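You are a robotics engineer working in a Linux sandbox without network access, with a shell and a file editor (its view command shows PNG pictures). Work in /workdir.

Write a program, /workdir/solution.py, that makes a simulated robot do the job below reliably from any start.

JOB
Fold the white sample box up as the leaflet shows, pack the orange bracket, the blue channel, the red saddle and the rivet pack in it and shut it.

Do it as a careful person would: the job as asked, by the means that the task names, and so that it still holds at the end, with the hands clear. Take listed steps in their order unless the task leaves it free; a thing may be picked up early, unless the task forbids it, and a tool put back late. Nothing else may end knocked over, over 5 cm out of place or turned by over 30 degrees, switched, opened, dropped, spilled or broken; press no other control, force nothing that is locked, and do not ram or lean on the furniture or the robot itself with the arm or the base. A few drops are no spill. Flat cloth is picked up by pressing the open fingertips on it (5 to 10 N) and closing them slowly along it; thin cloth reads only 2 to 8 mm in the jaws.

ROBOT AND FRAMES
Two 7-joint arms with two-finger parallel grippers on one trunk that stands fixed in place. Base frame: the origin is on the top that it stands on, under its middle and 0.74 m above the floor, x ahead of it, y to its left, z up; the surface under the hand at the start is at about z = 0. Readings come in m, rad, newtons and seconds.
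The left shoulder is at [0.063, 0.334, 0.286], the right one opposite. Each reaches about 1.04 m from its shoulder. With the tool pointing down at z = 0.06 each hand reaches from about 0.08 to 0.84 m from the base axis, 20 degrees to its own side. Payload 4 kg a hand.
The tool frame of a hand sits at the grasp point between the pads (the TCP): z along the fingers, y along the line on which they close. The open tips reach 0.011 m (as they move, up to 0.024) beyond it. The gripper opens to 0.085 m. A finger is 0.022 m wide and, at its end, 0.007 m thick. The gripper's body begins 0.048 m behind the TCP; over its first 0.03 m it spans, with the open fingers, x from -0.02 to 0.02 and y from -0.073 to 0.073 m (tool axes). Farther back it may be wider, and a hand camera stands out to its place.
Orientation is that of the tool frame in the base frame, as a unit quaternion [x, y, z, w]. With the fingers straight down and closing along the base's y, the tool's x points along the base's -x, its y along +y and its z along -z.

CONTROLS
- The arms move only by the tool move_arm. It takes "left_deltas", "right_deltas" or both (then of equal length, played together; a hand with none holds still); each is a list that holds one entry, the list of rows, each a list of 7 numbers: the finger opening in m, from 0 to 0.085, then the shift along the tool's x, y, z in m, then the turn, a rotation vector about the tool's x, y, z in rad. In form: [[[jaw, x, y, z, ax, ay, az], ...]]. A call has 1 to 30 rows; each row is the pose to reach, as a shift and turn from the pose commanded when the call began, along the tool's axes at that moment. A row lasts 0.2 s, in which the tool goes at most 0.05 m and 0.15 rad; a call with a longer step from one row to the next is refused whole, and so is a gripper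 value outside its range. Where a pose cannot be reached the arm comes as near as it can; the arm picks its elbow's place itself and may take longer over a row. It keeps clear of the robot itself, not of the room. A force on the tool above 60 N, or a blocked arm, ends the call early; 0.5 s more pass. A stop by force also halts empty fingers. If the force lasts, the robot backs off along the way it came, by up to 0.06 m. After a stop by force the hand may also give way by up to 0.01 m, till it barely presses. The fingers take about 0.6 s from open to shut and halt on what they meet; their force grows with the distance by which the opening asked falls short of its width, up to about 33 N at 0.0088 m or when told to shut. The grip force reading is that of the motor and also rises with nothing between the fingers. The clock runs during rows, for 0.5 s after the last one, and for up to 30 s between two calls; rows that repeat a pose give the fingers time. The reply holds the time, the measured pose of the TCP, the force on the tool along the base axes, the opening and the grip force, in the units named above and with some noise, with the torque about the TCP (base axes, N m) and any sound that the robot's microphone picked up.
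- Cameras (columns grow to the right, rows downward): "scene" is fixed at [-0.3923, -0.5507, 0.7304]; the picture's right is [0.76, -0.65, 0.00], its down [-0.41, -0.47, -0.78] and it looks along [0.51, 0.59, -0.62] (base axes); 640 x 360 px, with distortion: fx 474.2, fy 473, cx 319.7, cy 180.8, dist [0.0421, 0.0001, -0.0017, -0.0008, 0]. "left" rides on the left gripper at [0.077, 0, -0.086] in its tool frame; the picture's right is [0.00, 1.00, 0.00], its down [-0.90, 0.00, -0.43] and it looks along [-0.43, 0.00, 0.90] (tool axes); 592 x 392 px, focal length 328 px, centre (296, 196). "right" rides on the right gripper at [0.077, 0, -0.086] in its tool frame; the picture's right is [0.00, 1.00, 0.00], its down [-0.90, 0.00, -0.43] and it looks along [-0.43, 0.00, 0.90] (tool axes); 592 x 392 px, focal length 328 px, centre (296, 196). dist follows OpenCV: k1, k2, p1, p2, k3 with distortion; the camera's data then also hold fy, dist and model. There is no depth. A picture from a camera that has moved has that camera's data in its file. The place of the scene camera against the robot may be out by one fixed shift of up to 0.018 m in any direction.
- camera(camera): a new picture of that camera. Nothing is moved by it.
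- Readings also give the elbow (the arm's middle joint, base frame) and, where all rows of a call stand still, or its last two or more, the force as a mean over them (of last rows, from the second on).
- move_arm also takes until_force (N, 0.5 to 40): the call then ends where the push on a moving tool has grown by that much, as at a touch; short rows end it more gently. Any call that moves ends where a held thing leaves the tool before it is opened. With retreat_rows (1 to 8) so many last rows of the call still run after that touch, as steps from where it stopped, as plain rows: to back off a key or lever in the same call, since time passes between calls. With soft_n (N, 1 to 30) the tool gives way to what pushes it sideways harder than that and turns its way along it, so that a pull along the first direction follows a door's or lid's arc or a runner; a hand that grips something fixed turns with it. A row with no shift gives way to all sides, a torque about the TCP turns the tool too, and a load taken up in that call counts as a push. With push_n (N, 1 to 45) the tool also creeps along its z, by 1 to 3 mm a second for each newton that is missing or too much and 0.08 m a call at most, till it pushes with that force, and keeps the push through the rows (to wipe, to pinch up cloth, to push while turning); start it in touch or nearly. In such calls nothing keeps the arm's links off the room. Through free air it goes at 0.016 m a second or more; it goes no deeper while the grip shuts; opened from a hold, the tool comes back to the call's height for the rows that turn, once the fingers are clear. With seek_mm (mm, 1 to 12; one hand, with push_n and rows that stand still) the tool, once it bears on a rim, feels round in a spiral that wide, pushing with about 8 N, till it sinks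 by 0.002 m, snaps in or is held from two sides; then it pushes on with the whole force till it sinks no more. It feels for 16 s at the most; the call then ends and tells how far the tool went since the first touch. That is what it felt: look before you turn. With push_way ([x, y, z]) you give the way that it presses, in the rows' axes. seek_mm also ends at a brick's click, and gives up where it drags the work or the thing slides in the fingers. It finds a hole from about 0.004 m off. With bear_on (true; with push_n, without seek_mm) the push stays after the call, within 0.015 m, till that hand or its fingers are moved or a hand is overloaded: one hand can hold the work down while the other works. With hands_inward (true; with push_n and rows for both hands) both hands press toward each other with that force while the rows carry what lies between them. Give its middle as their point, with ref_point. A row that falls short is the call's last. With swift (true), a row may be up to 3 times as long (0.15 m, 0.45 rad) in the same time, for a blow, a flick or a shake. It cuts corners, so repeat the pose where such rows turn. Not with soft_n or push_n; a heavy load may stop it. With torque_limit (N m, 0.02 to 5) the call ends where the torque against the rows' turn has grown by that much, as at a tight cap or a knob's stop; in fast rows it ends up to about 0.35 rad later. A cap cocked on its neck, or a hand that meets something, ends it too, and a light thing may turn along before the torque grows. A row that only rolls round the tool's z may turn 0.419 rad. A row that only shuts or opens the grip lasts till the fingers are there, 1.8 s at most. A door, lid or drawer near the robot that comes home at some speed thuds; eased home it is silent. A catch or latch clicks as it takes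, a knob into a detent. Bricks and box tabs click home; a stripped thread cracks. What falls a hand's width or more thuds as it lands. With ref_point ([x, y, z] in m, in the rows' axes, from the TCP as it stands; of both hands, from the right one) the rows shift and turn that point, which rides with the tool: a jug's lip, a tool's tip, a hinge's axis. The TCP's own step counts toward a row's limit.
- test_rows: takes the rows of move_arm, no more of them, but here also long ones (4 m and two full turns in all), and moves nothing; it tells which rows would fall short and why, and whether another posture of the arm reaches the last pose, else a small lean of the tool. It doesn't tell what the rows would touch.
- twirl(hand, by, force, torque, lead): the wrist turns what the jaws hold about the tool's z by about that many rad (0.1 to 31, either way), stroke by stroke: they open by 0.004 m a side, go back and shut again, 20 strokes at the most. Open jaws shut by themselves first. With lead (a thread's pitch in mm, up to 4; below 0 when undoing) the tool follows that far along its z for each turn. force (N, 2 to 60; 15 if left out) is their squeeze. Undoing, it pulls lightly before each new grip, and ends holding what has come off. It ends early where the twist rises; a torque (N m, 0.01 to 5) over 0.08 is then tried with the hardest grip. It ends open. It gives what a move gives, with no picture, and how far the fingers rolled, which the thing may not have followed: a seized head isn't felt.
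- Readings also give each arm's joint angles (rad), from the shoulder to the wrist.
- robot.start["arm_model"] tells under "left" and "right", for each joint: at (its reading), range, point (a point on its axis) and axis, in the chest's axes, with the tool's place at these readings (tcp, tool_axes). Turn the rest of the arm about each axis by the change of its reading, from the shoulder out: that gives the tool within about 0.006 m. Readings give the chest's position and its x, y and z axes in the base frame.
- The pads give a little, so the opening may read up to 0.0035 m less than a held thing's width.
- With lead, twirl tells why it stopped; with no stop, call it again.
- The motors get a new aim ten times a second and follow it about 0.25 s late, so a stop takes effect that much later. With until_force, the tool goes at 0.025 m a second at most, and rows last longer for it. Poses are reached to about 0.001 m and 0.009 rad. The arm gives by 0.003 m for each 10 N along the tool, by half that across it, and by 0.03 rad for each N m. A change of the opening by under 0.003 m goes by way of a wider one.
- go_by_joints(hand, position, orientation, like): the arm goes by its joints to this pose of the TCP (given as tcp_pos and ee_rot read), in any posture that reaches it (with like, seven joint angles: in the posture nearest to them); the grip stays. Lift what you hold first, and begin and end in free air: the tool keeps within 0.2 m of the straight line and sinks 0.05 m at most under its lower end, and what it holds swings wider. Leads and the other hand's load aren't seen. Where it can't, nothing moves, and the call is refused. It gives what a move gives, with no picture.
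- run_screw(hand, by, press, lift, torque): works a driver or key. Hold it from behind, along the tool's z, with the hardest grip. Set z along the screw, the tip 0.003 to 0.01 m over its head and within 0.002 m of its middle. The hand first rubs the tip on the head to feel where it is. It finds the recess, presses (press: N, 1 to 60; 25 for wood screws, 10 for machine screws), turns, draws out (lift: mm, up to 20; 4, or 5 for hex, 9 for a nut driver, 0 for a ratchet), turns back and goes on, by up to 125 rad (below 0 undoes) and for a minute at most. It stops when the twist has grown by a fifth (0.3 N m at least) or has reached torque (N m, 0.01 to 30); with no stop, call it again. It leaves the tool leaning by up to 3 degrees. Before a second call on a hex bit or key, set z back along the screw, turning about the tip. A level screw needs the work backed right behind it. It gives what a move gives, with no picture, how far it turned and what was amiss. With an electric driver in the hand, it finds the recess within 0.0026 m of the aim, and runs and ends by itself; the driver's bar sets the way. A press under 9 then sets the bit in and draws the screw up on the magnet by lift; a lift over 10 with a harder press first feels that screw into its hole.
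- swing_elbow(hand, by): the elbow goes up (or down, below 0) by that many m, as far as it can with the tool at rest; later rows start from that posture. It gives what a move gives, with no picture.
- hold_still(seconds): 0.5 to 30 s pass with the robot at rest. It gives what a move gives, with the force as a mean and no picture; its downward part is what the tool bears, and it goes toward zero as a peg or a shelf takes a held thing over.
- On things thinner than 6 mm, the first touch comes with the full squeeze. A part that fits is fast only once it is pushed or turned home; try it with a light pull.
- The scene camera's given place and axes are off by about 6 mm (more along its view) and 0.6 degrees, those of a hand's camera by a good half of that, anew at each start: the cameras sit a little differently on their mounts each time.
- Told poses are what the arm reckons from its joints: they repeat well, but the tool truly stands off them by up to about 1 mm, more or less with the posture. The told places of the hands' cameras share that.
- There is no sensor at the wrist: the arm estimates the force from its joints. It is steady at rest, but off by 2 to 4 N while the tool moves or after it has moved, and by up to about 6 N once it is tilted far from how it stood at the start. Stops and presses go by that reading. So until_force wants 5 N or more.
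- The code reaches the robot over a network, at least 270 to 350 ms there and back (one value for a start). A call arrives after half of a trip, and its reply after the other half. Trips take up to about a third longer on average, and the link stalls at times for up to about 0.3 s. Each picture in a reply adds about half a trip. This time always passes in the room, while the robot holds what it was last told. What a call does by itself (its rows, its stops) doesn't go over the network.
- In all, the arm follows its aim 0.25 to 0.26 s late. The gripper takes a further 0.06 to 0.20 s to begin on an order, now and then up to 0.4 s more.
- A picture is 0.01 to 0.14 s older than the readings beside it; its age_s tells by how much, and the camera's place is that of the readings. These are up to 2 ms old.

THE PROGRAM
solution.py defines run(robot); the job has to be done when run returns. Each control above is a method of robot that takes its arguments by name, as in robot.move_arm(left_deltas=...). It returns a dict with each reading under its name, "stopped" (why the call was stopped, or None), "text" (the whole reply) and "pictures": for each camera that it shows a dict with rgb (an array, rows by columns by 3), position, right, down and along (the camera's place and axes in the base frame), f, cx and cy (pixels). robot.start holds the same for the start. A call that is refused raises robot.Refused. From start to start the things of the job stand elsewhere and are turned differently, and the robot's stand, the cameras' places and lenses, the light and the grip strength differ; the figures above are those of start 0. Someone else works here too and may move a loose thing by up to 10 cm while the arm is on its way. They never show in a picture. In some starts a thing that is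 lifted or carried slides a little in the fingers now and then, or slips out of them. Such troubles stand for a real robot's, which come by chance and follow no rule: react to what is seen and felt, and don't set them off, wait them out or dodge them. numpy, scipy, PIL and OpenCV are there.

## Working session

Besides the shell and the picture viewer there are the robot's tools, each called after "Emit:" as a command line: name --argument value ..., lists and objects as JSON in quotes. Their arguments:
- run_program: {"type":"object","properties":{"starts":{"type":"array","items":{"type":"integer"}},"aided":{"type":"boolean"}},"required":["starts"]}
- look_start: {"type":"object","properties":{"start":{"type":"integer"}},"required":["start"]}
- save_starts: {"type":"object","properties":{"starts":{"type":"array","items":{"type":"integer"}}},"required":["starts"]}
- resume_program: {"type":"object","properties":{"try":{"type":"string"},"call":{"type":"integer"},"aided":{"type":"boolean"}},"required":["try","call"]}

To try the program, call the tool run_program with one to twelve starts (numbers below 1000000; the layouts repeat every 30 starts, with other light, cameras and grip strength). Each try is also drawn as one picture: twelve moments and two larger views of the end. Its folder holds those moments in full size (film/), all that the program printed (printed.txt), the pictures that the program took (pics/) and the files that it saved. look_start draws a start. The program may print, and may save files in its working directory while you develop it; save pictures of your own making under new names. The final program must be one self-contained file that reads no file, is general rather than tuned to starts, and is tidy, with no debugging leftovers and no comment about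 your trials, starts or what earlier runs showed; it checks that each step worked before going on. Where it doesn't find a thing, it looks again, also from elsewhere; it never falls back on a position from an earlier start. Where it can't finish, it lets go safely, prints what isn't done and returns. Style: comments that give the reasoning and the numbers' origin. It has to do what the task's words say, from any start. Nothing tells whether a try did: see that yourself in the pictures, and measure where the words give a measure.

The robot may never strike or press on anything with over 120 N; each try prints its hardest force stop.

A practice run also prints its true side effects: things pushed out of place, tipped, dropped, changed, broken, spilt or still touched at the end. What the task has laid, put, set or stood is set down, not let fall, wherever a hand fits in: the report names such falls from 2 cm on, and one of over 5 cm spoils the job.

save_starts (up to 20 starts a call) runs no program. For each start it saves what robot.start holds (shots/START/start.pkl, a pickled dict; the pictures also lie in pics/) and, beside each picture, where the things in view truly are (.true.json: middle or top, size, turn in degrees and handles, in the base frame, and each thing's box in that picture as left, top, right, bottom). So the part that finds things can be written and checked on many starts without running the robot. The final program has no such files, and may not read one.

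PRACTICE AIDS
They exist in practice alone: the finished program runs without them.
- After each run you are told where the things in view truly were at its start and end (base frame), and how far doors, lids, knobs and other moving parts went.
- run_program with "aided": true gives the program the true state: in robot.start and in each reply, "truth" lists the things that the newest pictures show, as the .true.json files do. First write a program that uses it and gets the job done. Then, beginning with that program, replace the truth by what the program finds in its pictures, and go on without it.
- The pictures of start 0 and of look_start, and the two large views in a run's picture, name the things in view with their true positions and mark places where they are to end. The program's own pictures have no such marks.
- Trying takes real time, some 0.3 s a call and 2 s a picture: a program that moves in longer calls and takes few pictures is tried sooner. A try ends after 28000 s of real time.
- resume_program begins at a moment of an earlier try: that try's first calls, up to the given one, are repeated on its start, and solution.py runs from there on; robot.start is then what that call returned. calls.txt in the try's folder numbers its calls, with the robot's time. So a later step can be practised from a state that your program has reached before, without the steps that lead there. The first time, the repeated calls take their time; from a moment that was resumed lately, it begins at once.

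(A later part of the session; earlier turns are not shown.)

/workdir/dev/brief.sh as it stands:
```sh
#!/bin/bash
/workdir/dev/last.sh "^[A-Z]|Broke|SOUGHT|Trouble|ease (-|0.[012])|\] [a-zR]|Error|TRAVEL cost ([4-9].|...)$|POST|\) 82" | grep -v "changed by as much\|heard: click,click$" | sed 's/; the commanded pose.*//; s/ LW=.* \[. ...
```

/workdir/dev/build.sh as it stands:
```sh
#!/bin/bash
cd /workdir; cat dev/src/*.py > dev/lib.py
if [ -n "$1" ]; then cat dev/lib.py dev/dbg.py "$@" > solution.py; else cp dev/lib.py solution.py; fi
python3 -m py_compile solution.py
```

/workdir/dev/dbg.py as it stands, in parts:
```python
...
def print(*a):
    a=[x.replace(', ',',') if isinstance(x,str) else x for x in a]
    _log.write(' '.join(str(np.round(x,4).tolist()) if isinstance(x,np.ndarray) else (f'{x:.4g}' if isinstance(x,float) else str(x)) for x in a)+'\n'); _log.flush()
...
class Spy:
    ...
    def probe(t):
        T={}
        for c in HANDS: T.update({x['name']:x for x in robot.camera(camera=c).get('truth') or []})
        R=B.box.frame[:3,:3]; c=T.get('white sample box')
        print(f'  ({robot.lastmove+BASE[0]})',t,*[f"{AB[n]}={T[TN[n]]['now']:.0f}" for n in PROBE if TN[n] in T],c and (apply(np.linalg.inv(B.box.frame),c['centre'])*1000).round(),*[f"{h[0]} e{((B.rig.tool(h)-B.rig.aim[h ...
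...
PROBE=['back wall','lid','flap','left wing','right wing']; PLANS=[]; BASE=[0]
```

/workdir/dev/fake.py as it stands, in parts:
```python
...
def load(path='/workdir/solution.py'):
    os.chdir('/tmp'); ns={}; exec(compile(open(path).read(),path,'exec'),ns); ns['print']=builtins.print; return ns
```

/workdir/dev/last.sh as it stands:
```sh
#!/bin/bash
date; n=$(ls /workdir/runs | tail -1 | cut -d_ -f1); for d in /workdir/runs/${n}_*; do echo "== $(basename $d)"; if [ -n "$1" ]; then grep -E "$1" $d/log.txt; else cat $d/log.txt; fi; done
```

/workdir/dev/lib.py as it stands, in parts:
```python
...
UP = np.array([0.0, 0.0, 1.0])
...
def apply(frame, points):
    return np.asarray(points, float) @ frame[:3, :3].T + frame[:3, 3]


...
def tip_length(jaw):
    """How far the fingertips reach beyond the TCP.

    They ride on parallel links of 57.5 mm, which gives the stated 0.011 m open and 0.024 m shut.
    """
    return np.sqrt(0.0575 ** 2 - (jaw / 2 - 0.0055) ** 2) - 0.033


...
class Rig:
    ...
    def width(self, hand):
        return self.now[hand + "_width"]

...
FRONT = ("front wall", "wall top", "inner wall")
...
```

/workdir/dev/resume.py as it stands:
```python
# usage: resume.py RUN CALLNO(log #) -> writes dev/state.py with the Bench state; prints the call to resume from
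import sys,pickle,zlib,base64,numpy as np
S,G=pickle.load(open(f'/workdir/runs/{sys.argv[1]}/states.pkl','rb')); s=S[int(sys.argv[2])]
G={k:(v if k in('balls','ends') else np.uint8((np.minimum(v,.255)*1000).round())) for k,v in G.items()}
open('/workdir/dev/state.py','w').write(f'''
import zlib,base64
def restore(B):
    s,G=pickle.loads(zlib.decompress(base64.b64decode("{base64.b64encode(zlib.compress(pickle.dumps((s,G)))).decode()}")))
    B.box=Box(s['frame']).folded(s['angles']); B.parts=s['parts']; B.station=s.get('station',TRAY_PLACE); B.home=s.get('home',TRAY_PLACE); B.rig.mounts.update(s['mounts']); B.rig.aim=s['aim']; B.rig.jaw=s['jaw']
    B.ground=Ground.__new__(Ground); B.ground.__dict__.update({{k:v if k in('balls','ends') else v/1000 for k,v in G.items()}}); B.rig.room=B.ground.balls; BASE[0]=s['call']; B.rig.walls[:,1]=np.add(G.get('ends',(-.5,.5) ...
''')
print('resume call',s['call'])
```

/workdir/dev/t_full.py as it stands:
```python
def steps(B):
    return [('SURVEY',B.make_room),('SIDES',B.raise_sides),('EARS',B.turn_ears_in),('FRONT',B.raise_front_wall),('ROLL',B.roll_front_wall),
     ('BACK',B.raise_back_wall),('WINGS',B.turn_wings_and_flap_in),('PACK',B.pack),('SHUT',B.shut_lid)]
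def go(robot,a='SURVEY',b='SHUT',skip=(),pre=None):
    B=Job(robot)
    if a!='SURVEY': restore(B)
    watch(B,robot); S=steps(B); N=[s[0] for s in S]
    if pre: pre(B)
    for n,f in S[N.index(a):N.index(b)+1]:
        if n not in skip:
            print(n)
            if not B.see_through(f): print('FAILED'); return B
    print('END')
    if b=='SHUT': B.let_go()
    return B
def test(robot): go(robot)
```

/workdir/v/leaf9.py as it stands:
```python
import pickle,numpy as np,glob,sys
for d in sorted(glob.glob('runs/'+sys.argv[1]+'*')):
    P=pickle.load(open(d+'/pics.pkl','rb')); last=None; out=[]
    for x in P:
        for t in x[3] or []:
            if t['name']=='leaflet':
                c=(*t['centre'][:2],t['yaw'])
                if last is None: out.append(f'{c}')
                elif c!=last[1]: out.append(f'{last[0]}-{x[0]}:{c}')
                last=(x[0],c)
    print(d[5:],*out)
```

Emit:
run_program --starts '[15,45,75,42,51,20]' --aided true

```text
start 15: the program ran to its end; ended at 2015 s after 780 calls; force stops 0; side effects: none; picture: runs/082_start15/film.png
truly, at the start (base frame, m): white sample box middle [0.101, -0.171, 0.002], turned 157.0 degrees; orange bracket middle [0.415, 0.139, 0.014], turned 71.0 degrees; white sample box inside top [0.101, -0.172, 0.003], turned 157.0 degrees; red saddle middle [0.176, -0.368, 0.012], turned -13.0 degrees; rivet pack middle [0.211, 0.147, 0.012], turned 24.0 degrees; leaflet middle [0.452, -0.193, 0.133], turned -76.0 degrees; duct tape middle [0.54, 0.37, 0.024], turned -90.0 degrees; white sample box inner wall middle [0.149, -0.056, 0.002], turned to 0.0 degrees (shut 90.0, open 0.0); white sample box left front ear middle [0.239, -0.142, 0.002], turned to 0.0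 degrees (shut 90.0, open 0.0); white sample box wall top middle [0.141, -0.077, 0.002], turned to -0.0 degrees (shut 90.0, open 0.0)
truly, at the end (base frame, m): white sample box inside top [0.199, -0.083, 0.003], turned 15.0 degrees; leaflet middle [0.452, -0.193, 0.133], turned -76.0 degrees; white sample box wall top middle [0.214, -0.139, 0.041], turned to 86.7 degrees (shut 90.0, open 0.0); white sample box right lid wing middle [0.287, -0.058, 0.025], turned to 89.6 degrees (shut 90.0, open 0.0); white sample box right side middle [0.293, -0.06, 0.021], turned to 89.1 degrees (shut 90.0, open 0.0); white sample box front wall middle [0.215, -0.142, 0.021], turned to 89.2 degrees (shut 90.0, open 0.0); white sample box inner wall middle [0.213, -0.135, 0.022], turned to 92.3 degrees (shut 90.0, open 0.0); white sample box lid flap middle [0.212, -0.132, 0.022], turned to 87.5 degrees (shut 90.0, open 0.0); white sample box lid middle [0.198, -0.08, 0.039], turned to 92.5 degrees (shut 90.0, open 0.0); white sample box right back ear middle [0.257, -0.011, 0.021], turned to 89.4 degrees (shut 90.0, open 0.0); duct tape middle [0.54, 0.37, 0.024], turned -90.0 degrees; white sample box back wall middle [0.184, -0.027, 0.021], turned to 89.4 degrees (shut 90.0, open 0.0); white sample box left lid wing middle [0.11, -0.105, 0.025], turned to 90.0 degrees (shut 90.0, open 0.0); white sample box left side middle [0.106, -0.11, 0.021], turned to 89.2 degrees (shut 90.0, open 0.0)
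truly, parts that move: white sample box inner wall turns from 90 (shut) to 0 (open) degrees: 0 at the start, -0.2 to 123.2 on the way, 92.3 at the end; white sample box left front ear turns from 90 (shut) to 0 (open) degrees: 0 at the start, -35.4 to 150.1 on the way, 89.5 at the end; white sample box wall top turns from 90 (shut) to 0 (open) degrees: -0 at the start, -0.1 to 89.8 on the way, 86.7 at the end; white sample box front wall turns from 90 (shut) to 0 (open) degrees: -0 at the start, -0.1 to 90.6 on the way, 89.2 at the end; white sample box right front ear turns from 90 (shut) to 0 (open) degrees: 0 at the start, -17.3 to 147.7 on the way, 89.5 at the end; white sample box right side turns from 90 (shut) to 0 (open) degrees: 0 at the start, 0 to 142.4 on the way, 89.1 at the end; white sample box left side turns from 90 (shut) to 0 (open) degrees: 0 at the start, -0.1 to 148.9 on the way, 89.2 at the end; white sample box back wall turns from 90 (shut) to 0 (open) degrees: -0 at the start, -0.4 to 90.8 on the way, 89.4 at the end

start 45: the program ran to its end; ended at 1938 s after 619 calls; force stops 2, the hardest at 71 N; side effects: none; picture: runs/082_start45/film.png
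truly, at the start (base frame, m): white sample box middle [0.101, -0.171, 0.002], turned 157.0 degrees; orange bracket middle [0.415, 0.139, 0.014], turned 71.0 degrees; blue channel middle [0.202, 0.243, 0.012], turned 100.0 degrees; red saddle middle [0.176, -0.368, 0.012], turned -13.0 degrees; rivet pack middle [0.211, 0.147, 0.012], turned 24.0 degrees; leaflet middle [0.452, -0.193, 0.133], turned -76.0 degrees; duct tape middle [0.54, 0.37, 0.024], turned -90.0 degrees; white sample box left front ear middle [0.239, -0.142, 0.002], turned to 0.0 degrees (shut 90.0, open 0.0); white sample box left side middle [0.209, -0.216, 0.002], turned to 0.0 degrees (shut 90.0, open 0.0); white sample box inner wall middle [0.149, -0.056, 0.002], turned to 0.0 degrees (shut 90.0, open 0.0); white sample box wall top middle [0.141, -0.077, 0.002], turned to -0.0 degrees (shut 90.0, open 0.0)
truly, at the end (base frame, m): white sample box middle [0.088, 0.177, 0.002], turned 57.0 degrees; orange bracket middle [0.18, -0.254, 0.014], turned 66.0 degrees; white sample box inside top [0.086, 0.178, 0.003], turned 57.0 degrees; blue channel middle [0.244, 0.324, 0.012], turned 101.0 degrees; red saddle middle [0.214, -0.38, 0.012], turned -13.0 degrees; rivet pack middle [0.372, 0.291, 0.012], turned 24.0 degrees; leaflet middle [0.456, -0.196, 0.133], turned -77.0 degrees; white sample box right front ear middle [0.176, 0.209, 0.024], turned to 87.8 degrees (shut 90.0, open 0.0); white sample box inner wall middle [0.155, 0.133, 0.044], turned to 84.3 degrees (shut 90.0, open 0.0); white sample box wall top middle [0.165, 0.126, 0.028], turned to 11.8 degrees (shut 90.0, open 0.0); white sample box right side middle [0.142, 0.26, 0.021], turned to 81.9 degrees (shut 90.0,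 open 0.0); white sample box front wall middle [0.15, 0.136, 0.014], turned to 37.6 degrees (shut 90.0, open 0.0); duct tape middle [0.54, 0.37, 0.024], turned -90.0 degrees; white sample box right back ear middle [0.082, 0.274, 0.024], turned to 84.7 degrees (shut 90.0, open 0.0); white sample box left front ear middle [0.092, 0.083, 0.025], turned to 89.6 degrees (shut 90.0, open 0.0); white sample box left side middle [0.033, 0.094, 0.021], turned to 79.9 degrees (shut 90.0, open 0.0)
truly, parts that move: white sample box left front ear turns from 90 (shut) to 0 (open) degrees: 0 at the start, -38.1 to 158.6 on the way, 89.6 at the end; white sample box left side turns from 90 (shut) to 0 (open) degrees: 0 at the start, -0.1 to 149.6 on the way, 79.9 at the end; white sample box inner wall turns from 90 (shut) to 0 (open) degrees: 0 at the start, -1 to 145.7 on the way, 84.3 at the end; white sample box wall top turns from 90 (shut) to 0 (open) degrees: -0 at the start, -1.4 to 25.5 on the way, 11.8 at the end; white sample box front wall turns from 90 (shut) to 0 (open) degrees: -0 at the start, -0 to 89.2 on the way, 37.6 at the end; white sample box right front ear turns from 90 (shut) to 0 (open) degrees: 0 at the start, -19.3 to 154.6 on the way, 87.8 at the end; white sample box right side turns from 90 (shut) to 0 (open) degrees: 0 at the start, 0 to 143.3 on the way, 81.9 at the end; white sample box back wall turns from 90 (shut) to 0 (open) degrees: -0 at the start, -0.1 to 0.3 on the way, -0 at the end

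start 75: the program ran to its end; ended at 1974 s after 746 calls; force stops 0; side effects: none; picture: runs/082_start75/film.png
truly, at the start (base frame, m): white sample box middle [0.101, -0.171, 0.002], turned 157.0 degrees; orange bracket middle [0.415, 0.139, 0.014], turned 71.0 degrees; white sample box inside top [0.101, -0.172, 0.003], turned 157.0 degrees; red saddle middle [0.176, -0.368, 0.012], turned -13.0 degrees; rivet pack middle [0.211, 0.147, 0.012], turned 24.0 degrees; leaflet middle [0.452, -0.193, 0.133], turned -76.0 degrees; duct tape middle [0.54, 0.37, 0.024], turned -90.0 degrees; white sample box left side middle [0.209, -0.216, 0.002], turned to 0.0 degrees (shut 90.0, open 0.0); white sample box left front ear middle [0.239, -0.142, 0.002], turned to 0.0 degrees (shut 90.0, open 0.0); white sample box left back ear middle [0.178, -0.288, 0.002], turned to 0.0 degrees (shut 90.0, open 0.0); white sample box left lid wing middle [0.14, -0.355, 0.002], turned to 0.0 degrees (shut 90.0, open 0.0); white sample box inner wall middle [0.149, -0.056, 0.002], turned to 0.0 degrees (shut 90.0, open 0.0); white sample box wall top middle [0.141, -0.077, 0.002], turned to -0.0 degrees (shut 90.0, open 0.0)
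truly, at the end (base frame, m): white sample box inside top [0.199, -0.083, 0.003], turned 15.0 degrees; leaflet middle [0.471, -0.193, 0.133], turned -81.0 degrees; white sample box wall top middle [0.214, -0.139, 0.041], turned to 86.4 degrees (shut 90.0, open 0.0); white sample box right lid wing middle [0.287, -0.056, 0.024], turned to 89.4 degrees (shut 90.0, open 0.0); white sample box right side middle [0.293, -0.06, 0.021], turned to 89.5 degrees (shut 90.0, open 0.0); white sample box front wall middle [0.215, -0.142, 0.021], turned to 89.2 degrees (shut 90.0, open 0.0); white sample box inner wall middle [0.213, -0.135, 0.022], turned to 92.6 degrees (shut 90.0, open 0.0); white sample box lid flap middle [0.212, -0.131, 0.022], turned to 84.9 degrees (shut 90.0, open 0.0); white sample box lid middle [0.198, -0.078, 0.039], turned to 94.5 degrees (shut 90.0, open 0.0); white sample box right back ear middle [0.257, -0.011, 0.021], turned to 89.3 degrees (shut 90.0, open 0.0); duct tape middle [0.54, 0.37, 0.024], turned -90.0 degrees; white sample box back wall middle [0.184, -0.027, 0.021], turned to 87.4 degrees (shut 90.0, open 0.0); white sample box left lid wing middle [0.11, -0.104, 0.024], turned to 90.5 degrees (shut 90.0, open 0.0); white sample box left side middle [0.106, -0.11, 0.021], turned to 89.3 degrees (shut 90.0, open 0.0)
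truly, parts that move: white sample box left side turns from 90 (shut) to 0 (open) degrees: 0 at the start, -0.1 to 149.7 on the way, 89.3 at the end; white sample box left front ear turns from 90 (shut) to 0 (open) degrees: 0 at the start, -38.2 to 149.1 on the way, 89.5 at the end; white sample box left back ear turns from 90 (shut) to 0 (open) degrees: 0 at the start, -38.1 to 152.1 on the way, 89.3 at the end; white sample box left lid wing turns from 90 (shut) to 0 (open) degrees: 0 at the start, 0 to 159.7 on the way, 90.5 at the end; white sample box inner wall turns from 90 (shut) to 0 (open) degrees: 0 at the start, -0.1 to 122.7 on the way, 92.6 at the end; white sample box wall top turns from 90 (shut) to 0 (open) degrees: -0 at the start, -0.1 to 89.6 on the way, 86.4 at the end; white sample box front wall turns from 90 (shut) to 0 (open) degrees: -0 at the start, -0 to 90.7 on the way, 89.2 at the end; white sample box right front ear turns from 90 (shut) to 0 (open) degrees: 0 at the start, -17.2 to 147.1 on the way, 89.5 at the end

start 42: the program ran to its end; ended at 1609 s after 562 calls; force stops 0; side effects: none; picture: runs/082_start42/film.png
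truly, at the start (base frame, m): white sample box middle [0.161, 0.087, 0.002], turned 112.0 degrees; orange bracket middle [0.193, -0.174, 0.014], turned -133.0 degrees; blue channel middle [0.102, -0.129, 0.012], turned -164.0 degrees; red saddle middle [0.208, 0.344, 0.012], turned -96.0 degrees; rivet pack middle [0.028, -0.234, 0.012], turned -53.0 degrees; white sample box inner wall middle [0.276, 0.134, 0.002], turned to 0.0 degrees (shut 90.0, open 0.0); white sample box wall top middle [0.255, 0.125, 0.002], turned to -0.0 degrees (shut 90.0, open 0.0); white sample box left front ear middle [0.278, 0.01, 0.002], turned to 0.0 degrees (shut 90.0, open 0.0); white sample box right front ear middle [0.191, 0.225, 0.002], turned to 0.0 degrees (shut 90.0, open 0.0); white sample box front wall middle [0.234, 0.117, 0.002], turned to -0.0 degrees (shut 90.0, open 0.0); white sample box left side middle [0.204, -0.021, 0.002], turned to 0.0 degrees (shut 90.0, open 0.0)
truly, at the end (base frame, m): white sample box inside top [0.22, -0.083, 0.003], turned 15.0 degrees; white sample box wall top middle [0.235, -0.139, 0.041], turned to 87.0 degrees (shut 90.0, open 0.0); white sample box front wall middle [0.235, -0.142, 0.021], turned to 89.2 degrees (shut 90.0, open 0.0); white sample box inner wall middle [0.234, -0.135, 0.022], turned to 91.9 degrees (shut 90.0, open 0.0); white sample box lid flap middle [0.233, -0.131, 0.022], turned to 88.0 degrees (shut 90.0, open 0.0); white sample box right lid wing middle [0.308, -0.058, 0.025], turned to 90.4 degrees (shut 90.0, open 0.0); white sample box right side middle [0.314, -0.059, 0.021], turned to 89.2 degrees (shut 90.0, open 0.0); white sample box lid middle [0.219, -0.079, 0.039], turned to 92.1 degrees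 (shut 90.0, open 0.0); white sample box right back ear middle [0.278, -0.012, 0.021], turned to 91.9 degrees (shut 90.0, open 0.0); white sample box back wall middle [0.205, -0.027, 0.021], turned to 89.7 degrees (shut 90.0, open 0.0); white sample box left side middle [0.127, -0.109, 0.021], turned to 89.1 degrees (shut 90.0, open 0.0)
truly, parts that move: white sample box inner wall turns from 90 (shut) to 0 (open) degrees: 0 at the start, -1.5 to 124.9 on the way, 91.9 at the end; white sample box wall top turns from 90 (shut) to 0 (open) degrees: -0 at the start, -1.5 to 89.8 on the way, 87 at the end; white sample box left front ear turns from 90 (shut) to 0 (open) degrees: 0 at the start, -37 to 149.4 on the way, 89.5 at the end; white sample box right front ear turns from 90 (shut) to 0 (open) degrees: 0 at the start, -36.5 to 156.8 on the way, 89.5 at the end; white sample box front wall turns from 90 (shut) to 0 (open) degrees: -0 at the start, -0.9 to 90.7 on the way, 89.2 at the end; white sample box left side turns from 90 (shut) to 0 (open) degrees: 0 at the start, 0 to 148.4 on the way, 89.1 at the end; white sample box back wall turns from 90 (shut) to 0 (open) degrees: -0 at the start, -0.4 to 90.8 on the way, 89.7 at the end; white sample box lid turns from 90 (shut) to 0 (open) degrees: -0 at the start, -0.3 to 92.1 on the way, 92.1 at the end

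start 51: the program ran to its end; ended at 1368 s after 484 calls; force stops 0; side effects: none; picture: runs/082_start51/film.png
truly, at the start (base frame, m): white sample box middle [0.16, 0.093, 0.002], turned 70.0 degrees; orange bracket middle [0.187, -0.194, 0.014], turned -172.0 degrees; white sample box inside top [0.158, 0.094, 0.003], turned 70.0 degrees; blue channel middle [0.103, -0.145, 0.012], turned 146.0 degrees; red saddle middle [0.21, 0.373, 0.012], turned 45.0 degrees; rivet pack middle [0.009, -0.14, 0.012], turned -45.0 degrees; white sample box right front ear middle [0.275, 0.175, 0.002], turned to 0.0 degrees (shut 90.0, open 0.0); white sample box inner wall middle [0.276, 0.051, 0.002], turned to 0.0 degrees (shut 90.0, open 0.0); white sample box wall top middle [0.255, 0.059, 0.002], turned to -0.0 degrees (shut 90.0, open 0.0); white sample box front wall middle [0.234, 0.067, 0.002], turned to -0.0 degrees (shut 90.0, open 0.0); white sample box right side middle [0.2, 0.203, 0.002], turned to 0.0 degrees (shut 90.0, open 0.0); white sample box left front ear middle [0.195, -0.043, 0.002], turned to 0.0 degrees (shut 90.0, open 0.0); white sample box right back ear middle [0.126, 0.229, 0.002], turned to 0.0 degrees (shut 90.0, open 0.0); white sample box left side middle [0.12, -0.016, 0.002], turned to 0.0 degrees (shut 90.0, open 0.0)
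truly, at the end (base frame, m): white sample box inside top [0.219, -0.082, 0.003], turned 15.0 degrees; white sample box wall top middle [0.234, -0.138, 0.041], turned to 85.5 degrees (shut 90.0, open 0.0); white sample box front wall middle [0.235, -0.141, 0.021], turned to 89.2 degrees (shut 90.0, open 0.0); white sample box inner wall middle [0.233, -0.134, 0.022], turned to 93.4 degrees (shut 90.0, open 0.0); white sample box lid flap middle [0.232, -0.13, 0.022], turned to 87.5 degrees (shut 90.0, open 0.0); white sample box right lid wing middle [0.307, -0.056, 0.025], turned to 90.2 degrees (shut 90.0, open 0.0); white sample box right side middle [0.313, -0.059, 0.021], turned to 89.6 degrees (shut 90.0, open 0.0); white sample box lid middle [0.218, -0.078, 0.039], turned to 92.4 degrees (shut 90.0, open 0.0); white sample box back wall middle [0.204, -0.026, 0.021], turned to 89.2 degrees (shut 90.0, open 0.0); white sample box left side middle [0.126, -0.108, 0.021], turned to 89.1 degrees (shut 90.0, open 0.0)
truly, parts that move: white sample box right front ear turns from 90 (shut) to 0 (open) degrees: 0 at the start, -36.3 to 155 on the way, 89.5 at the end; white sample box inner wall turns from 90 (shut) to 0 (open) degrees: 0 at the start, -2.5 to 123.5 on the way, 93.4 at the end; white sample box wall top turns from 90 (shut) to 0 (open) degrees: -0 at the start, -2.3 to 88.2 on the way, 85.5 at the end; white sample box front wall turns from 90 (shut) to 0 (open) degrees: -0 at the start, -1.1 to 90.7 on the way, 89.2 at the end; white sample box right side turns from 90 (shut) to 0 (open) degrees: 0 at the start, -0.8 to 148.4 on the way, 89.6 at the end; white sample box left front ear turns from 90 (shut) to 0 (open) degrees: 0 at the start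, -39 to 148.8 on the way, 89.5 at the end; white sample box right back ear turns from 90 (shut) to 0 (open) degrees: 0 at the start, -36.3 to 150.8 on the way, 89.4 at the end; white sample box left side turns from 90 (shut) to 0 (open) degrees: 0 at the start, 0 to 149 on the way, 89.1 at the end

start 20: the program ran to its end; ended at 1533 s after 566 calls; force stops 0; side effects: none; picture: runs/082_start20/film.png
truly, at the start (base frame, m): white sample box middle [0.135, 0.078, 0.002], turned -80.0 degrees; orange bracket middle [0.421, 0.341, 0.014], turned 178.0 degrees; white sample box inside top [0.137, 0.079, 0.003], turned -80.0 degrees; blue channel middle [0.257, 0.285, 0.012], turned 50.0 degrees; red saddle middle [0.142, -0.194, 0.012], turned 24.0 degrees; rivet pack middle [0.253, 0.367, 0.012], turned 1.0 degrees; duct tape middle [0.54, 0.57, 0.024], turned -90.0 degrees; leaflet middle [0.489, 0.029, 0.133], turned -92.0 degrees; white sample box right lid wing middle [0.305, -0.001, 0.002], turned to 0.0 degrees (shut 90.0, open 0.0); white sample box lid flap middle [0.353, 0.115, 0.002], turned to 0.0 degrees (shut 90.0, open 0.0); white sample box lid middle [0.285, 0.104, 0.002], turned to -0.0 degrees (shut 90.0, open 0.0); white sample box right back ear middle [0.231, -0.023, 0.002], turned to 0.0 degrees (shut 90.0, open 0.0); white sample box left lid wing middle [0.27, 0.209, 0.002], turned to 0.0 degrees (shut 90.0, open 0.0); white sample box right side middle [0.154, -0.036, 0.002], turned to 0.0 degrees (shut 90.0, open 0.0); white sample box right front ear middle [0.075, -0.049, 0.002], turned to 0.0 degrees (shut 90.0, open 0.0); white sample box left side middle [0.116, 0.193, 0.002], turned to 0.0 degrees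 (shut 90.0, open 0.0)
truly, at the end (base frame, m): white sample box inside top [0.22, -0.083, 0.003], turned 15.0 degrees; white sample box wall top middle [0.234, -0.139, 0.041], turned to 84.6 degrees (shut 90.0, open 0.0); leaflet middle [0.491, 0.029, 0.133], turned -92.0 degrees; white sample box front wall middle [0.235, -0.142, 0.021], turned to 89.2 degrees (shut 90.0, open 0.0); white sample box inner wall middle [0.233, -0.135, 0.022], turned to 94.3 degrees (shut 90.0, open 0.0); white sample box lid flap middle [0.232, -0.132, 0.023], turned to 87.9 degrees (shut 90.0, open 0.0); white sample box right lid wing middle [0.308, -0.058, 0.025], turned to 90.4 degrees (shut 90.0, open 0.0); white sample box right side middle [0.313, -0.06, 0.021], turned to 89.5 degrees (shut 90.0, open 0.0); white sample box lid middle [0.219, -0.08, 0.039], turned to 92.0 degrees (shut 90.0, open 0.0); white sample box back wall middle [0.205, -0.028, 0.021], turned to 89.2 degrees (shut 90.0, open 0.0); white sample box left lid wing middle [0.13, -0.105, 0.025], turned to 90.8 degrees (shut 90.0, open 0.0); white sample box left side middle [0.126, -0.11, 0.021], turned to 89.0 degrees (shut 90.0, open 0.0)
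truly, parts that move: white sample box right lid wing turns from 90 (shut) to 0 (open) degrees: 0 at the start, -0.1 to 159.5 on the way, 90.4 at the end; white sample box lid flap turns from 90 (shut) to 0 (open) degrees: 0 at the start, 0 to 109.2 on the way, 87.9 at the end; white sample box lid turns from 90 (shut) to 0 (open) degrees: -0 at the start, -0.2 to 92 on the way, 92 at the end; white sample box right back ear turns from 90 (shut) to 0 (open) degrees: 0 at the start, -38.4 to 153.6 on the way, 89.4 at the end; white sample box left lid wing turns from 90 (shut) to 0 (open) degrees: 0 at the start, 0 to 159.7 on the way, 90.8 at the end; white sample box right side turns from 90 (shut) to 0 (open) degrees: 0 at the start, 0 to 149.8 on the way, 89.5 at the end; white sample box right front ear turns from 90 (shut) to 0 (open) degrees: 0 at the start, -38.5 to 155.4 on the way, 89.5 at the end; white sample box left side turns from 90 (shut) to 0 (open) degrees: 0 at the start, 0 to 149 on the way, 89 at the end
```

```bash
cd /workdir; dev/brief.sh | sed '/082_start45/,/082_start51/{/==/!d}'; python3 v/leaf9.py 082; sed -n '/^FRONT/,$p' runs/082_start45/log.txt | cut -c1-150 | head -70
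```

```text
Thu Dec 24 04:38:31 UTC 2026
== 082_start15
SURVEY SIDES EARS FRONT ROLL BACK WINGS PACK SHUT END 
== 082_start20
SURVEY SIDES EARS FRONT ROLL BACK WINGS PACK SHUT END 
== 082_start42
SURVEY SIDES EARS FRONT ROLL 
#260 t761 BOX SOUGHT 231,56,180 s0.80 e-0.9+0.9-0.1
#291 t876 BOX SOUGHT 229,57,180 s0.78 e-0.5+0.9-0.2
#333 t1010 BOX SOUGHT 230,15,180 s0.77 e-0.5+0.8-0.0
BACK WINGS PACK 
   plan l ease 0.13 w12 hNone
SHUT END 
== 082_start45
== 082_start51
SURVEY SIDES EARS FRONT ROLL 
   plan l ease 0.27 w0 h7
BACK WINGS PACK SHUT END 
== 082_start75
SURVEY SIDES EARS FRONT ROLL 
   plan r ease 0.04 w1 hNone
BACK WINGS PACK SHUT END 082_start15 (0.452, -0.193, -76.0)
082_start20 (0.489, 0.029, -92.0) 173-228:(0.491, 0.029, -92.0)
082_start42
082_start45 (0.452, -0.193, -76.0) 501-522:(0.456, -0.196, -77.0)
082_start51 (-0.222, -0.004, 90.0)
082_start75 (0.452, -0.193, -76.0) 402-451:(0.471, -0.193, -81.0)
FRONT
#323 t962 box 226,85,-155 s0.97 e-0.2-0.9+0.1
#337 t1006 box 225,84,-155 s0.94 e+0.6-0.3+0.1 FW=2/2 IW=-4/-1
#341 t1025 box 225,84,-155 s0.98 e+0.1-0.7-0.3
#355 t1068 box 224,84,-156 s0.94 e+0.4+0.0+0.2 FW=4/2
#359 t1088 box 224,84,-156 s0.99 e-0.2-0.3+0.2
#373 t1131 box 222,83,-157 s0.95 e+0.7+0.1-0.1 FW=47/46 IW=-1/1
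ROLL
#377 t1146 box 222,82,-157 s0.87 e+0.8+0.8-0.3
#385 t1160 box 190,56,-180 s0.89 e+0.3+0.5-0.0
#391 t1177 box 190,56,-180 s0.89 e+0.1+0.1+0.1
#405 t1218 box 189,57,-180 s0.92 e+0.4+0.2-0.1 FW=37/41 WT=4/1 IW=37/38
#408 t1243 riv 371,259,26 e[-1,0] 2 
   [413 move_arm] stopped in row 13 (left hand): the force on the tool changed by as much as was asked; the commanded pose now lies on the row's line,
#417 t1261 riv 371,291,26 e[-1,0] 2 
#421 t1267 box 189,57,180 s0.96 e+0.6+0.1-0.2
#429 t1282 box 250,135,180 s0.95 e+0.1+0.4+0.0
   plan l ease 0.36 w0 h3
#435 t1298 box 248,136,180 s0.92 e+2.3-0.1-0.1
   press r 0.0105 [-2.2, -5.2, 21.7]
   plan r ease 0.56 w0 hNone
Broke off a try: the fingers have missed the double wall
#453 t1347 box 270,137,173 s0.86 e+2.1+0.1+0.1 FW=33/34 WT=23/12 IW=70/83 LS=84/80
#457 t1374 box 273,137,173 s0.81 e-0.5-0.1+0.2
   press l 0.0105 [-1.2, -2.3, 34.5]
   [461 move_arm] stopped in row 12 (right hand): the force on the tool passed its limit at 62 N (the readings are from after the stop); the commanded
Broke off a try: stopped in row 12 (right hand): the force on the tool passed its limit at 62 N (the readings are from after the stop); the commanded 
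#469 t1409 box 274,138,173 s0.92 e+0.3+0.7+0.0 FW=42/45 WT=30/12 LS=84/84
#473 t1435 box 275,138,173 s0.92 e+0.2+0.2-0.3
   [477 move_arm] stopped in row 7 (left hand): the force on the tool passed its limit at 71 N (the readings are from after the stop); the commanded p
Broke off a try: stopped in row 7 (left hand): the force on the tool passed its limit at 71 N (the readings are from after the stop); the commanded po
#485 t1469 box 275,140,173 s0.91 e+0.5+0.4-0.1 WT=27/12 IW=73/83 LF=90/88
   plan r ease 0.50 w2 h3
#489 t1497 box 276,140,173 s0.94 e-0.3+1.1-0.3
   press l 0.0105 [-0.3, -2.6, 35.9]
Broke off a try: the inner wall slipped off the fingers
#501 t1532 box 273,139,174 s0.92 e+0.3+0.6+0.1 WT=30/11 IW=70/83
   plan l ease 0.48 w2 h3
#505 t1558 box 273,140,173 s0.92 e+0.0-0.1+0.0
   plan r ease 0.56 w0 hNone
Broke off a try: the fingers have missed the double wall
#523 t1612 box 291,136,168 s0.89 e+1.1+0.5+0.1 FW=29/45 WT=18/12 IW=78/84 LS=84/80 LF=90/90
#527 t1639 ora 414,141,75 e[-1,2] 4 
#537 t1664 ora 180,-255,66 e[0,-1] 0 
Trouble: the box was not found
Trouble: the box was not found
Trouble: the box was not found
FAILED
```

```bash
cd /workdir; awk '{n=substr($1,2)+0} n>=392 && n<=523' runs/082_start45/log2.txt | cut -c1-140; echo; for r in 082_start15 082_start75 082_start42; do sed -n '/^ROLL/,/^BACK/p' runs/$r/log.txt | grep -v "riv\|ora\|changed"| cut -c1-140; n=$(grep -o "\[[0-9]* move_arm\] heard: click" runs/$r/log.txt | head -1 | tr -dc 0-9); awk -v c=$n '{n=substr($1,2)+0} n>=c-12 && n<=c+2' runs/$r/log2.txt | cut -c1-140; done; cat v/pics.py v/show.py
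```

```text
#395 t1200 l n24 e[-0.1, -0.5, -0.1] F[-0.5, 1.7, -0.7] other F[-0.1, -2.7, 22.3] split[ 0.6 -0.7]
#439 t1314 l n15 e[-2.8, 1.4, 0.1] F[-2.3, 0.7, 3.8] other F[3.8, -0.8, 18.8] split[-1.4 -0.1]
#440 t1316 l n2 e[-5.7, 0.4, 4.8] F[-8.2, -3.0, 21.5] other F[5.4, 1.1, 17.3] split[-1.4 -0.1]
#443 t1332 r n9 e[3.6, -0.9, 0.1] F[4.6, -0.2, -1.1] other F[-4.6, 0.5, 20.1] split[1.4 0.1]
#493 t1513 r n16 e[0.4, 0.1, 0.1] F[-0.4, 1.6, 1.2] other F[-0.3, -2.3, 35.6] split[0.1 0.5]
#509 t1574 l n16 e[-4.0, 0.2, 0.1] F[-5.3, 1.0, 3.8] other F[8.9, 0.1, 16.1] split[ 0.4 -0.4]
#510 t1577 l n2 e[-0.4, 0.5, 4.9] F[-1.5, 2.9, 18.0] other F[8.7, 0.6, 16.5] split[ 0.4 -0.4]
#513 t1593 r n9 e[2.5, -0.3, 0.7] F[5.3, -1.0, 1.3] other F[-1.6, 2.6, 17.3] split[-0.4  0.4]

ROLL
#447 t1170 box 147,88,179 s0.90 e-0.4-0.7-0.2
#455 t1184 box 190,66,180 s0.91 e-0.9-0.4-0.1
#460 t1200 box 190,66,180 s0.91 e-0.8-0.3-0.2
#474 t1241 box 190,66,180 s0.89 e-0.8-0.4-0.3 FW=32/37 WT=4/4 IW=46/40
#490 t1289 box 191,66,179 s0.91 e-1.4+0.1-0.5
#498 t1303 box 251,135,180 s0.95 e-1.6+0.2-0.1
   plan l ease 0.36 w0 h3
#504 t1319 box 249,135,180 s0.83 e-0.3-0.3-0.3
   plan r ease 0.59 w0 hNone
   [514 move_arm] heard: click,click
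#521 t1366 box 251,139,180 s0.91 e-3.5+0.1-0.3 FW=90/89 WT=90/88 IW=90/91 LS=90/89 RS=90/89 LB=89/94 LF=90/90 RF=90/90
BACK
#508 t1335 l n15 e[-5.8, 0.9, 0.7] F[-10.1, -1.6, 5.1] other F[3.4, -2.4, 22.9] split[-0.3  0.4]
#509 t1337 l n2 e[-4.6, 0.5, 4.6] F[-6.9, -1.9, 18.5] other F[5.1, -0.9, 21.5] split[-0.3  0.4]
#512 t1353 r n9 e[4.0, -0.7, -0.6] F[8.6, 4.1, -1.7] other F[-5.2, -1.7, 17.8] split[ 0.3 -0.4]
#513 t1357 l n4 e[0.8, -0.2, 3.7] F[-1.1, -0.2, 12.6] other F[1.1, 1.9, 1.1] split[-0.3  0.4]
#514 t1359 l n1 e[-0.6, -0.2, 13.7] F[-6.0, 1.2, 43.6] other F[4.5, 1.2, 0.7] split[-0.3  0.4]
#515 t1360 l n1 e[-0.6, -0.3, 16.3] F[-5.8, 3.9, 49.4] other F[4.8, 1.0, 0.5] split[-0.3  0.4]
ROLL
#350 t979 box 148,87,179 s0.91 e-0.7-0.5-0.1
#358 t992 box 189,66,179 s0.90 e-0.8+0.3-0.6
#363 t1008 box 189,66,180 s0.92 e-0.6+0.3-0.5
#377 t1049 box 189,66,180 s0.89 e-0.9+0.9-0.1 FW=32/36 WT=2/6 IW=49/39
#406 t1128 box 189,65,179 s0.91 e-0.2+1.2-0.6
#414 t1144 box 291,135,180 s0.94 e-1.0+0.4-0.3
   plan l ease 0.56 w0 h20
#419 t1158 box 290,136,180 s0.90 e-0.2+0.3-0.4
   press r 0.0105 [-3.1, -8.0, 21.4]
   plan r ease 0.04 w1 hNone
   [429 move_arm] heard: click,click
#437 t1206 box 292,139,179 s0.91 e-2.3-0.5-0.0 FW=90/89 WT=90/88 IW=90/91 LS=90/89 RS=90/89 LB=83/86 LF=90/90 RB=88/85 RF=90/90
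BACK
#423 t1173 l n15 e[-5.5, 0.7, 0.5] F[-8.3, 0.2, 3.2] other F[2.3, -3.6, 20.6] split[ 0.  -0.6]
#424 t1176 l n2 e[-4.7, 0.3, 4.4] F[-9.1, 2.0, 16.2] other F[3.1, -2.8, 19.5] split[ 0.  -0.6]
#427 t1193 r n9 e[5.5, -0.8, -1.5] F[5.4, -0.5, 0.8] other F[-6.5, 0.2, 14.9] split[-0.   0.6]
#428 t1196 l n4 e[1.6, -0.2, 3.4] F[-1.6, 2.4, 7.3] other F[0.6, -2.5, 1.8] split[ 0.  -0.6]
#429 t1198 l n1 e[1.6, -0.3, 14.0] F[-5.8, 4.7, 36.4] other F[1.4, -4.2, 2.1] split[ 0.  -0.6]
#430 t1199 l n1 e[1.7, -0.2, 16.5] F[-8.8, 6.0, 42.3] other F[1.8, -3.6, 0.7] split[ 0.  -0.6]
#431 t1200 l n1 e[1.9, -0.3, 19.2] F[-8.4, 5.5, 48.2] other F[2.6, -2.7, 1.0] split[ 0.  -0.6]
ROLL
   plan l ease 0.40 w2 hNone
#237 t696 box 224,-56,88 s0.76 e-0.5+1.1-0.4
#245 t712 box 231,56,180 s0.88 e-1.2+1.3-0.2
#260 t761 BOX SOUGHT 231,56,180 s0.80 e-0.9+0.9-0.1
#277 t815 box 230,57,180 s0.75 e-0.6+0.8-0.1 FW=48/43 WT=0/10 IW=21/21
#291 t876 BOX SOUGHT 229,57,180 s0.78 e-0.5+0.9-0.2
#308 t931 box 229,58,180 s0.75 e-0.7+1.3-0.2 FW=39/42 WT=4/10 IW=42/30
#311 t949 box 228,58,180 s0.83 e-0.1+1.3-0.3
#319 t962 box 230,15,180 s0.83 e-0.6+0.9-0.0
   plan l ease 0.56 w0 h22
#333 t1010 BOX SOUGHT 230,15,180 s0.77 e-0.5+0.8-0.0
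   plan l ease 0.56 w0 h22
   plan r ease 0.59 w0 hNone
   [346 move_arm] heard: click,click
#354 t1070 box 231,16,180 s0.94 e-2.0+0.2-0.3 FW=90/89 WT=90/88 IW=90/91 LS=90/89 RS=90/89 LB=86/89 LF=90/90 RB=92/94 RF=90/90
BACK
#339 t1038 l n15 e[-2.5, 0.7, 0.1] F[-2.3, 0.4, 1.5] other F[2.3, -3.5, 22.0] split[-0.4 -0.1]
#340 t1040 l n2 e[-3.6, 0.3, 4.4] F[-7.0, 0.9, 13.4] other F[2.6, -2.5, 23.0] split[-0.4 -0.1]
#344 t1057 r n9 e[2.2, -0.5, -0.8] F[5.6, -0.2, -0.6] other F[-5.2, 2.1, 14.5] split[0.4 0.1]
#345 t1060 l n4 e[0.5, -0.4, 4.2] F[-1.4, 1.9, 10.6] other F[1.6, -0.7, -0.3] split[-0.4 -0.1]
#346 t1062 l n1 e[-0.3, -0.4, 14.0] F[-5.6, 5.7, 34.2] other F[2.7, -1.1, 0.2] split[-0.4 -0.1]
#347 t1063 l n1 e[-0.3, -0.5, 16.6] F[-6.3, 8.6, 41.2] other F[3.1, -0.6, 0.0] split[-0.4 -0.1]
#348 t1064 l n1 e[-0.2, -0.6, 19.1] F[-7.3, 10.6, 46.7] other F[2.6, -1.1, -0.6] split[-0.4 -0.1]
import sys; sys.path.insert(0,'/workdir/dev')
from off import *
P={x[0]:x for x in pickle.load(open(f'/workdir/runs/{sys.argv[1]}/pics.pkl','rb'))}; ims=[]
ns=list(map(int,sys.argv[2:])) or list(P)
for n in ns:
    x=P[n]; im=cv2.resize(np.ascontiguousarray(x[2]['rgb'][:,:,::-1]),(592,392)); im=np.uint8(255*(im/255)**0.7); cv2.putText(im,f'{n} {x[1]}',(5,25),0,.8,(0,255,255),2); ims.append(im)
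sheet(ims,int(os.environ.get('N',2)),float(os.environ.get('K',1)))
import sys; sys.path.insert(0,'/workdir/dev')
from off import *
# usage: show.py RUN log# ...  (two pictures before each log number with the fitted box)
run=sys.argv[1]; S,G=pickle.load(open(f'/workdir/runs/{run}/states.pkl','rb')); ims=[]
base=int(os.environ.get('BASE',0))
for n in map(int,sys.argv[2:]):
    s=S[n]; box=Box(s['frame'],s['angles'])
    ims+=[draw(v,box) for v in views_of(run,(n-1-base,n-base),s['mounts'])]
sheet(ims,2,float(os.environ.get('K',0.75)))
```

```bash
cd /workdir; cat > v/chk14.py <<'E'
import sys,glob,pickle,numpy as np
for f in sorted(glob.glob('/workdir/runs/0*/calls.pkl')):
    if f.split('/')[3]<'079': continue
    C=pickle.load(open(f,'rb')); out=[]
    P=pickle.load(open(f.replace('calls','pics'),'rb'))
    def ang(n,d):
        T={}
        for p in (P[::-1] if d>0 else P):
            if 0<(p[0]-n)*d<22: T.update({t['name'][17:]:t.get('now') for t in p[3] or []})
        return [round(T.get(k) or 0) for k in ('front wall','wall top','inner wall','left side','right side','left front ear','right front ear')]
    for n,name,kw,r in C:
        for k in kw:
            if 'delta' in k and len(kw[k][0])>5 and abs(kw[k][0][-1][0]-.007)<1e-4 and kw[k][0][0][0]!=kw[k][0][-1][0]: out.append((n,r[k[:-7]+'_width'],r[k[:-7]+'_grip_force'],ang(n,-1),ang(n,1)[:3]))
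    print(f.split('/')[3],*out)
E
python3 v/chk14.py; K=0.7 python3 v/pics.py 082_start45 434 435 448 449 452 453 2>&1 | tail -1
```

```text
079_start33 (245, 0.0115, 15.1, [40, 4, 37, 85, 84, 86, 88], [89, 88, 91])
079_start36 (288, 0.0112, 16.4, [38, 4, 39, 84, 83, 88, 88], [89, 86, 93])
079_start39 (327, 0.0109, 18.0, [40, 13, 28, 84, 84, 85, 88], [89, 87, 92])
079_start44 (260, 0.0116, 18.5, [35, 5, 41, 84, 84, 84, 89], [89, 86, 93])
079_start50 (303, 0.0103, 16.9, [40, 6, 36, 84, 0, 85, 88], [89, 80, 99])
079_start52 (322, 0.0104, 12.6, [35, 35, 2, 84, 84, 84, 89], [89, 88, 90])
079_start53 (313, 0.0109, 16.1, [37, 7, 36, 84, 0, 85, 89], [89, 86, 93])
079_start56 (293, 0.0125, 15.1, [42, 14, 22, 84, 84, 85, 89], [89, 86, 93])
079_start57 (353, 0.0157, 13.6, [42, 1, 38, 84, 84, 86, 87], [89, 88, 91])
079_start72 (230, 0.0115, 15.2, [37, 15, 28, 83, 84, 85, 89], [89, 86, 93])
079_start75 (434, 0.0115, 20.2, [36, 6, 39, 84, 0, 86, 88], [89, 82, 96])
079_start81 (337, 0.0107, 17.8, [36, 11, 32, 84, 84, 85, 89], [89, 85, 94])
080_start81
081_start1 (281, 0.0127, 17.9, [37, 10, 32, 84, 84, 85, 89], [89, 87, 92])
081_start15 (410, 0.0207, 23.5, [37, 2, 40, 82, 82, 83, 84], [89, 87, 92])
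081_start17 (325, 0.0119, 12.9, [43, 10, 25, 84, 83, 85, 88], [89, 88, 92])
081_start18 (244, 0.0125, 13.3, [38, 14, 28, 84, 84, 89, 88], [89, 87, 92])
081_start24 (341, 0.0117, 19.3, [45, 6, 30, 84, 84, 85, 88], [89, 85, 94])
081_start25 (312, 0.0121, 15.1, [37, 4, 39, 84, 84, 86, 89], [89, 87, 92])
081_start29 (300, 0.0112, 15.0, [36, 14, 30, 84, 84, 85, 89], [89, 86, 93])
081_start75 (459, 0.0115, 18.7, [34, 7, 38, 83, 82, 85, 83], [89, 85, 94])
082_start15 (512, 0.0133, 17.0, [37, 4, 39, 84, 81, 85, 84], [89, 88, 91])
082_start20 (299, 0.0123, 20.0, [36, 3, 41, 84, 0, 85, 88], [89, 85, 94])
082_start42 (344, 0.0131, 13.5, [42, 10, 30, 84, 83, 85, 89], [89, 88, 91])
082_start45 (443, 0.0041, 7.4, [41, 1, 38, 84, 82, 90, 88], [34, 12, 83]) (513, 0.0067, 5.0, [45, 11, 83, 84, 82, 88, 88], [30, 12, 84])
082_start51 (273, 0.0116, 18.9, [38, 13, 30, 83, 84, 84, 88], [89, 86, 93])
082_start75 (427, 0.0112, 16.6, [36, 6, 39, 84, 0, 85, 83], [89, 88, 91])
KeyError: 449
```

View /workdir/v/a.png

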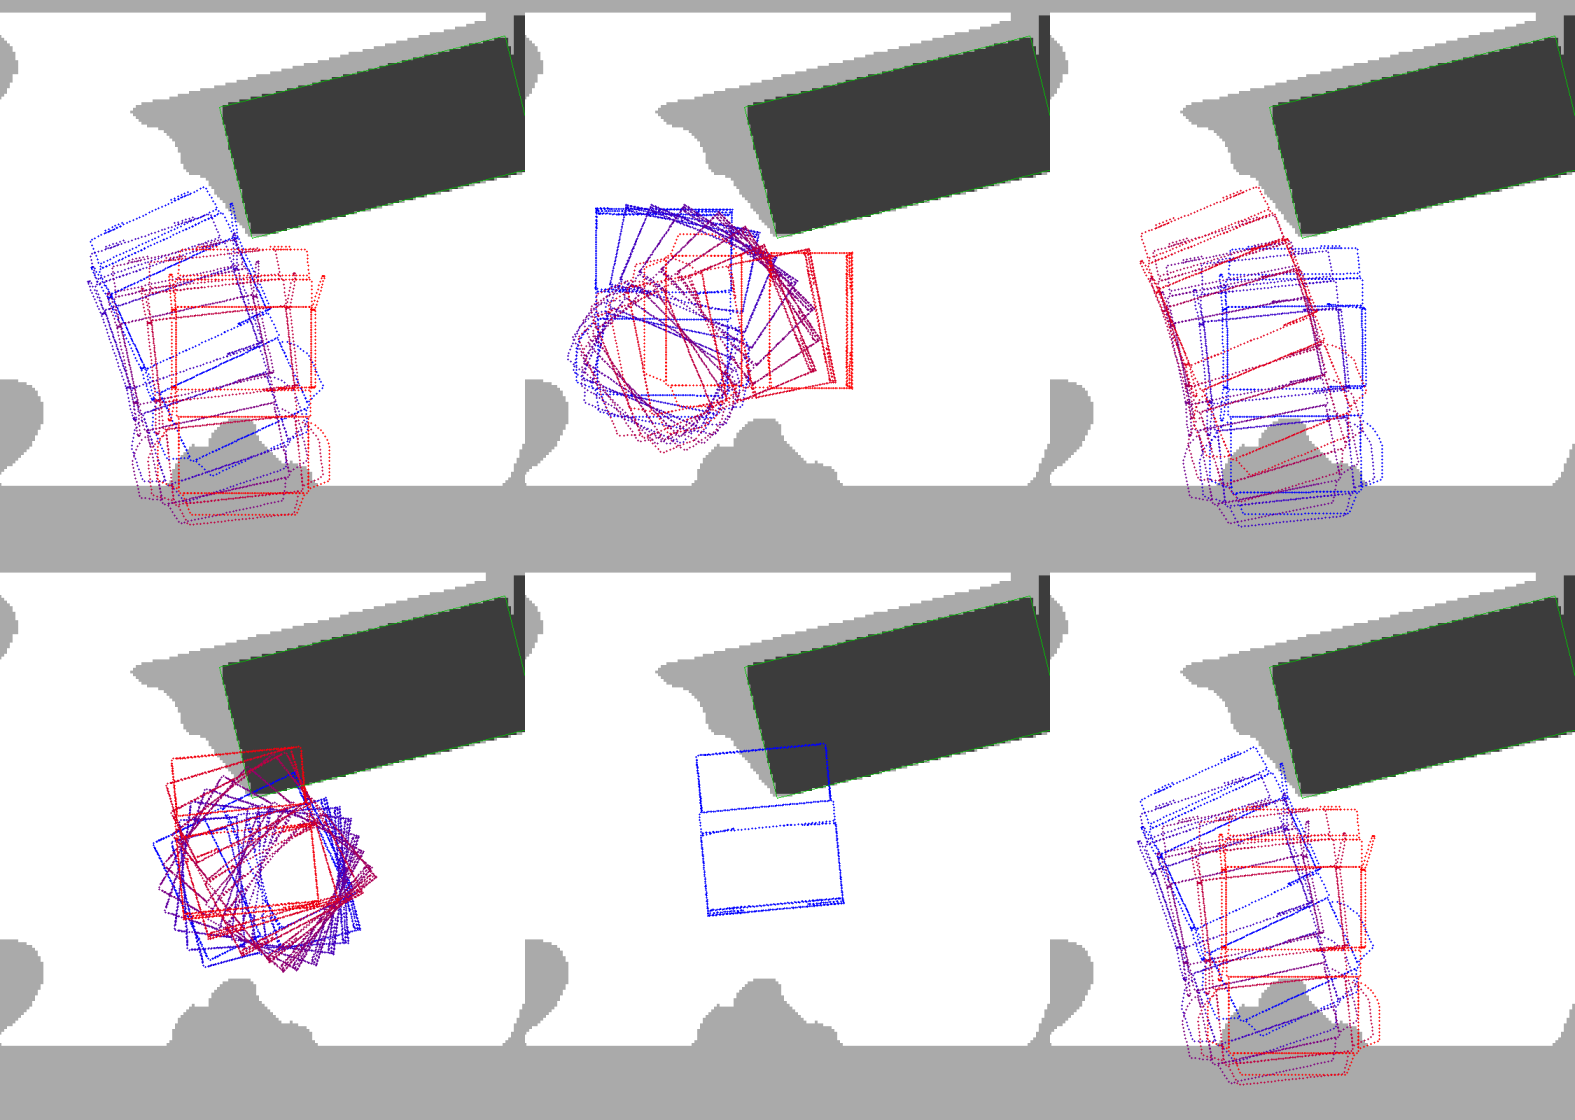

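```bash
cd /workdir; python3 dev/resume.py 082_start45 429; cat > dev/t.py <<'E'
def test(robot):
    def pre(B):
        PROBE[:]=[*FRONT,'left side','right side','left front ear','right front ear']
        B.settle=lambda h:None
        t=B.lock_front_wall; m=[0]
        def t2():
            m[0]+=1
            if m[0]>1: raise KeyError
            return t()
        B.lock_front_wall=t2
        s=B.stroke
        def s2(h,c,st):
            for k in range(len(st)): s(h,c,st[k:k+1]); B.probe(f"{k} {np.round(apply(st[k][0],UP*tip_length(st[k][1]))*1000)} w{B.rig.width(h)}")
        B.stroke=s2
    go(robot,'ROLL','ROLL',pre=pre)
E
dev/build.sh dev/state.py dev/t_full.py dev/t.py
```

```text
resume call 427
```

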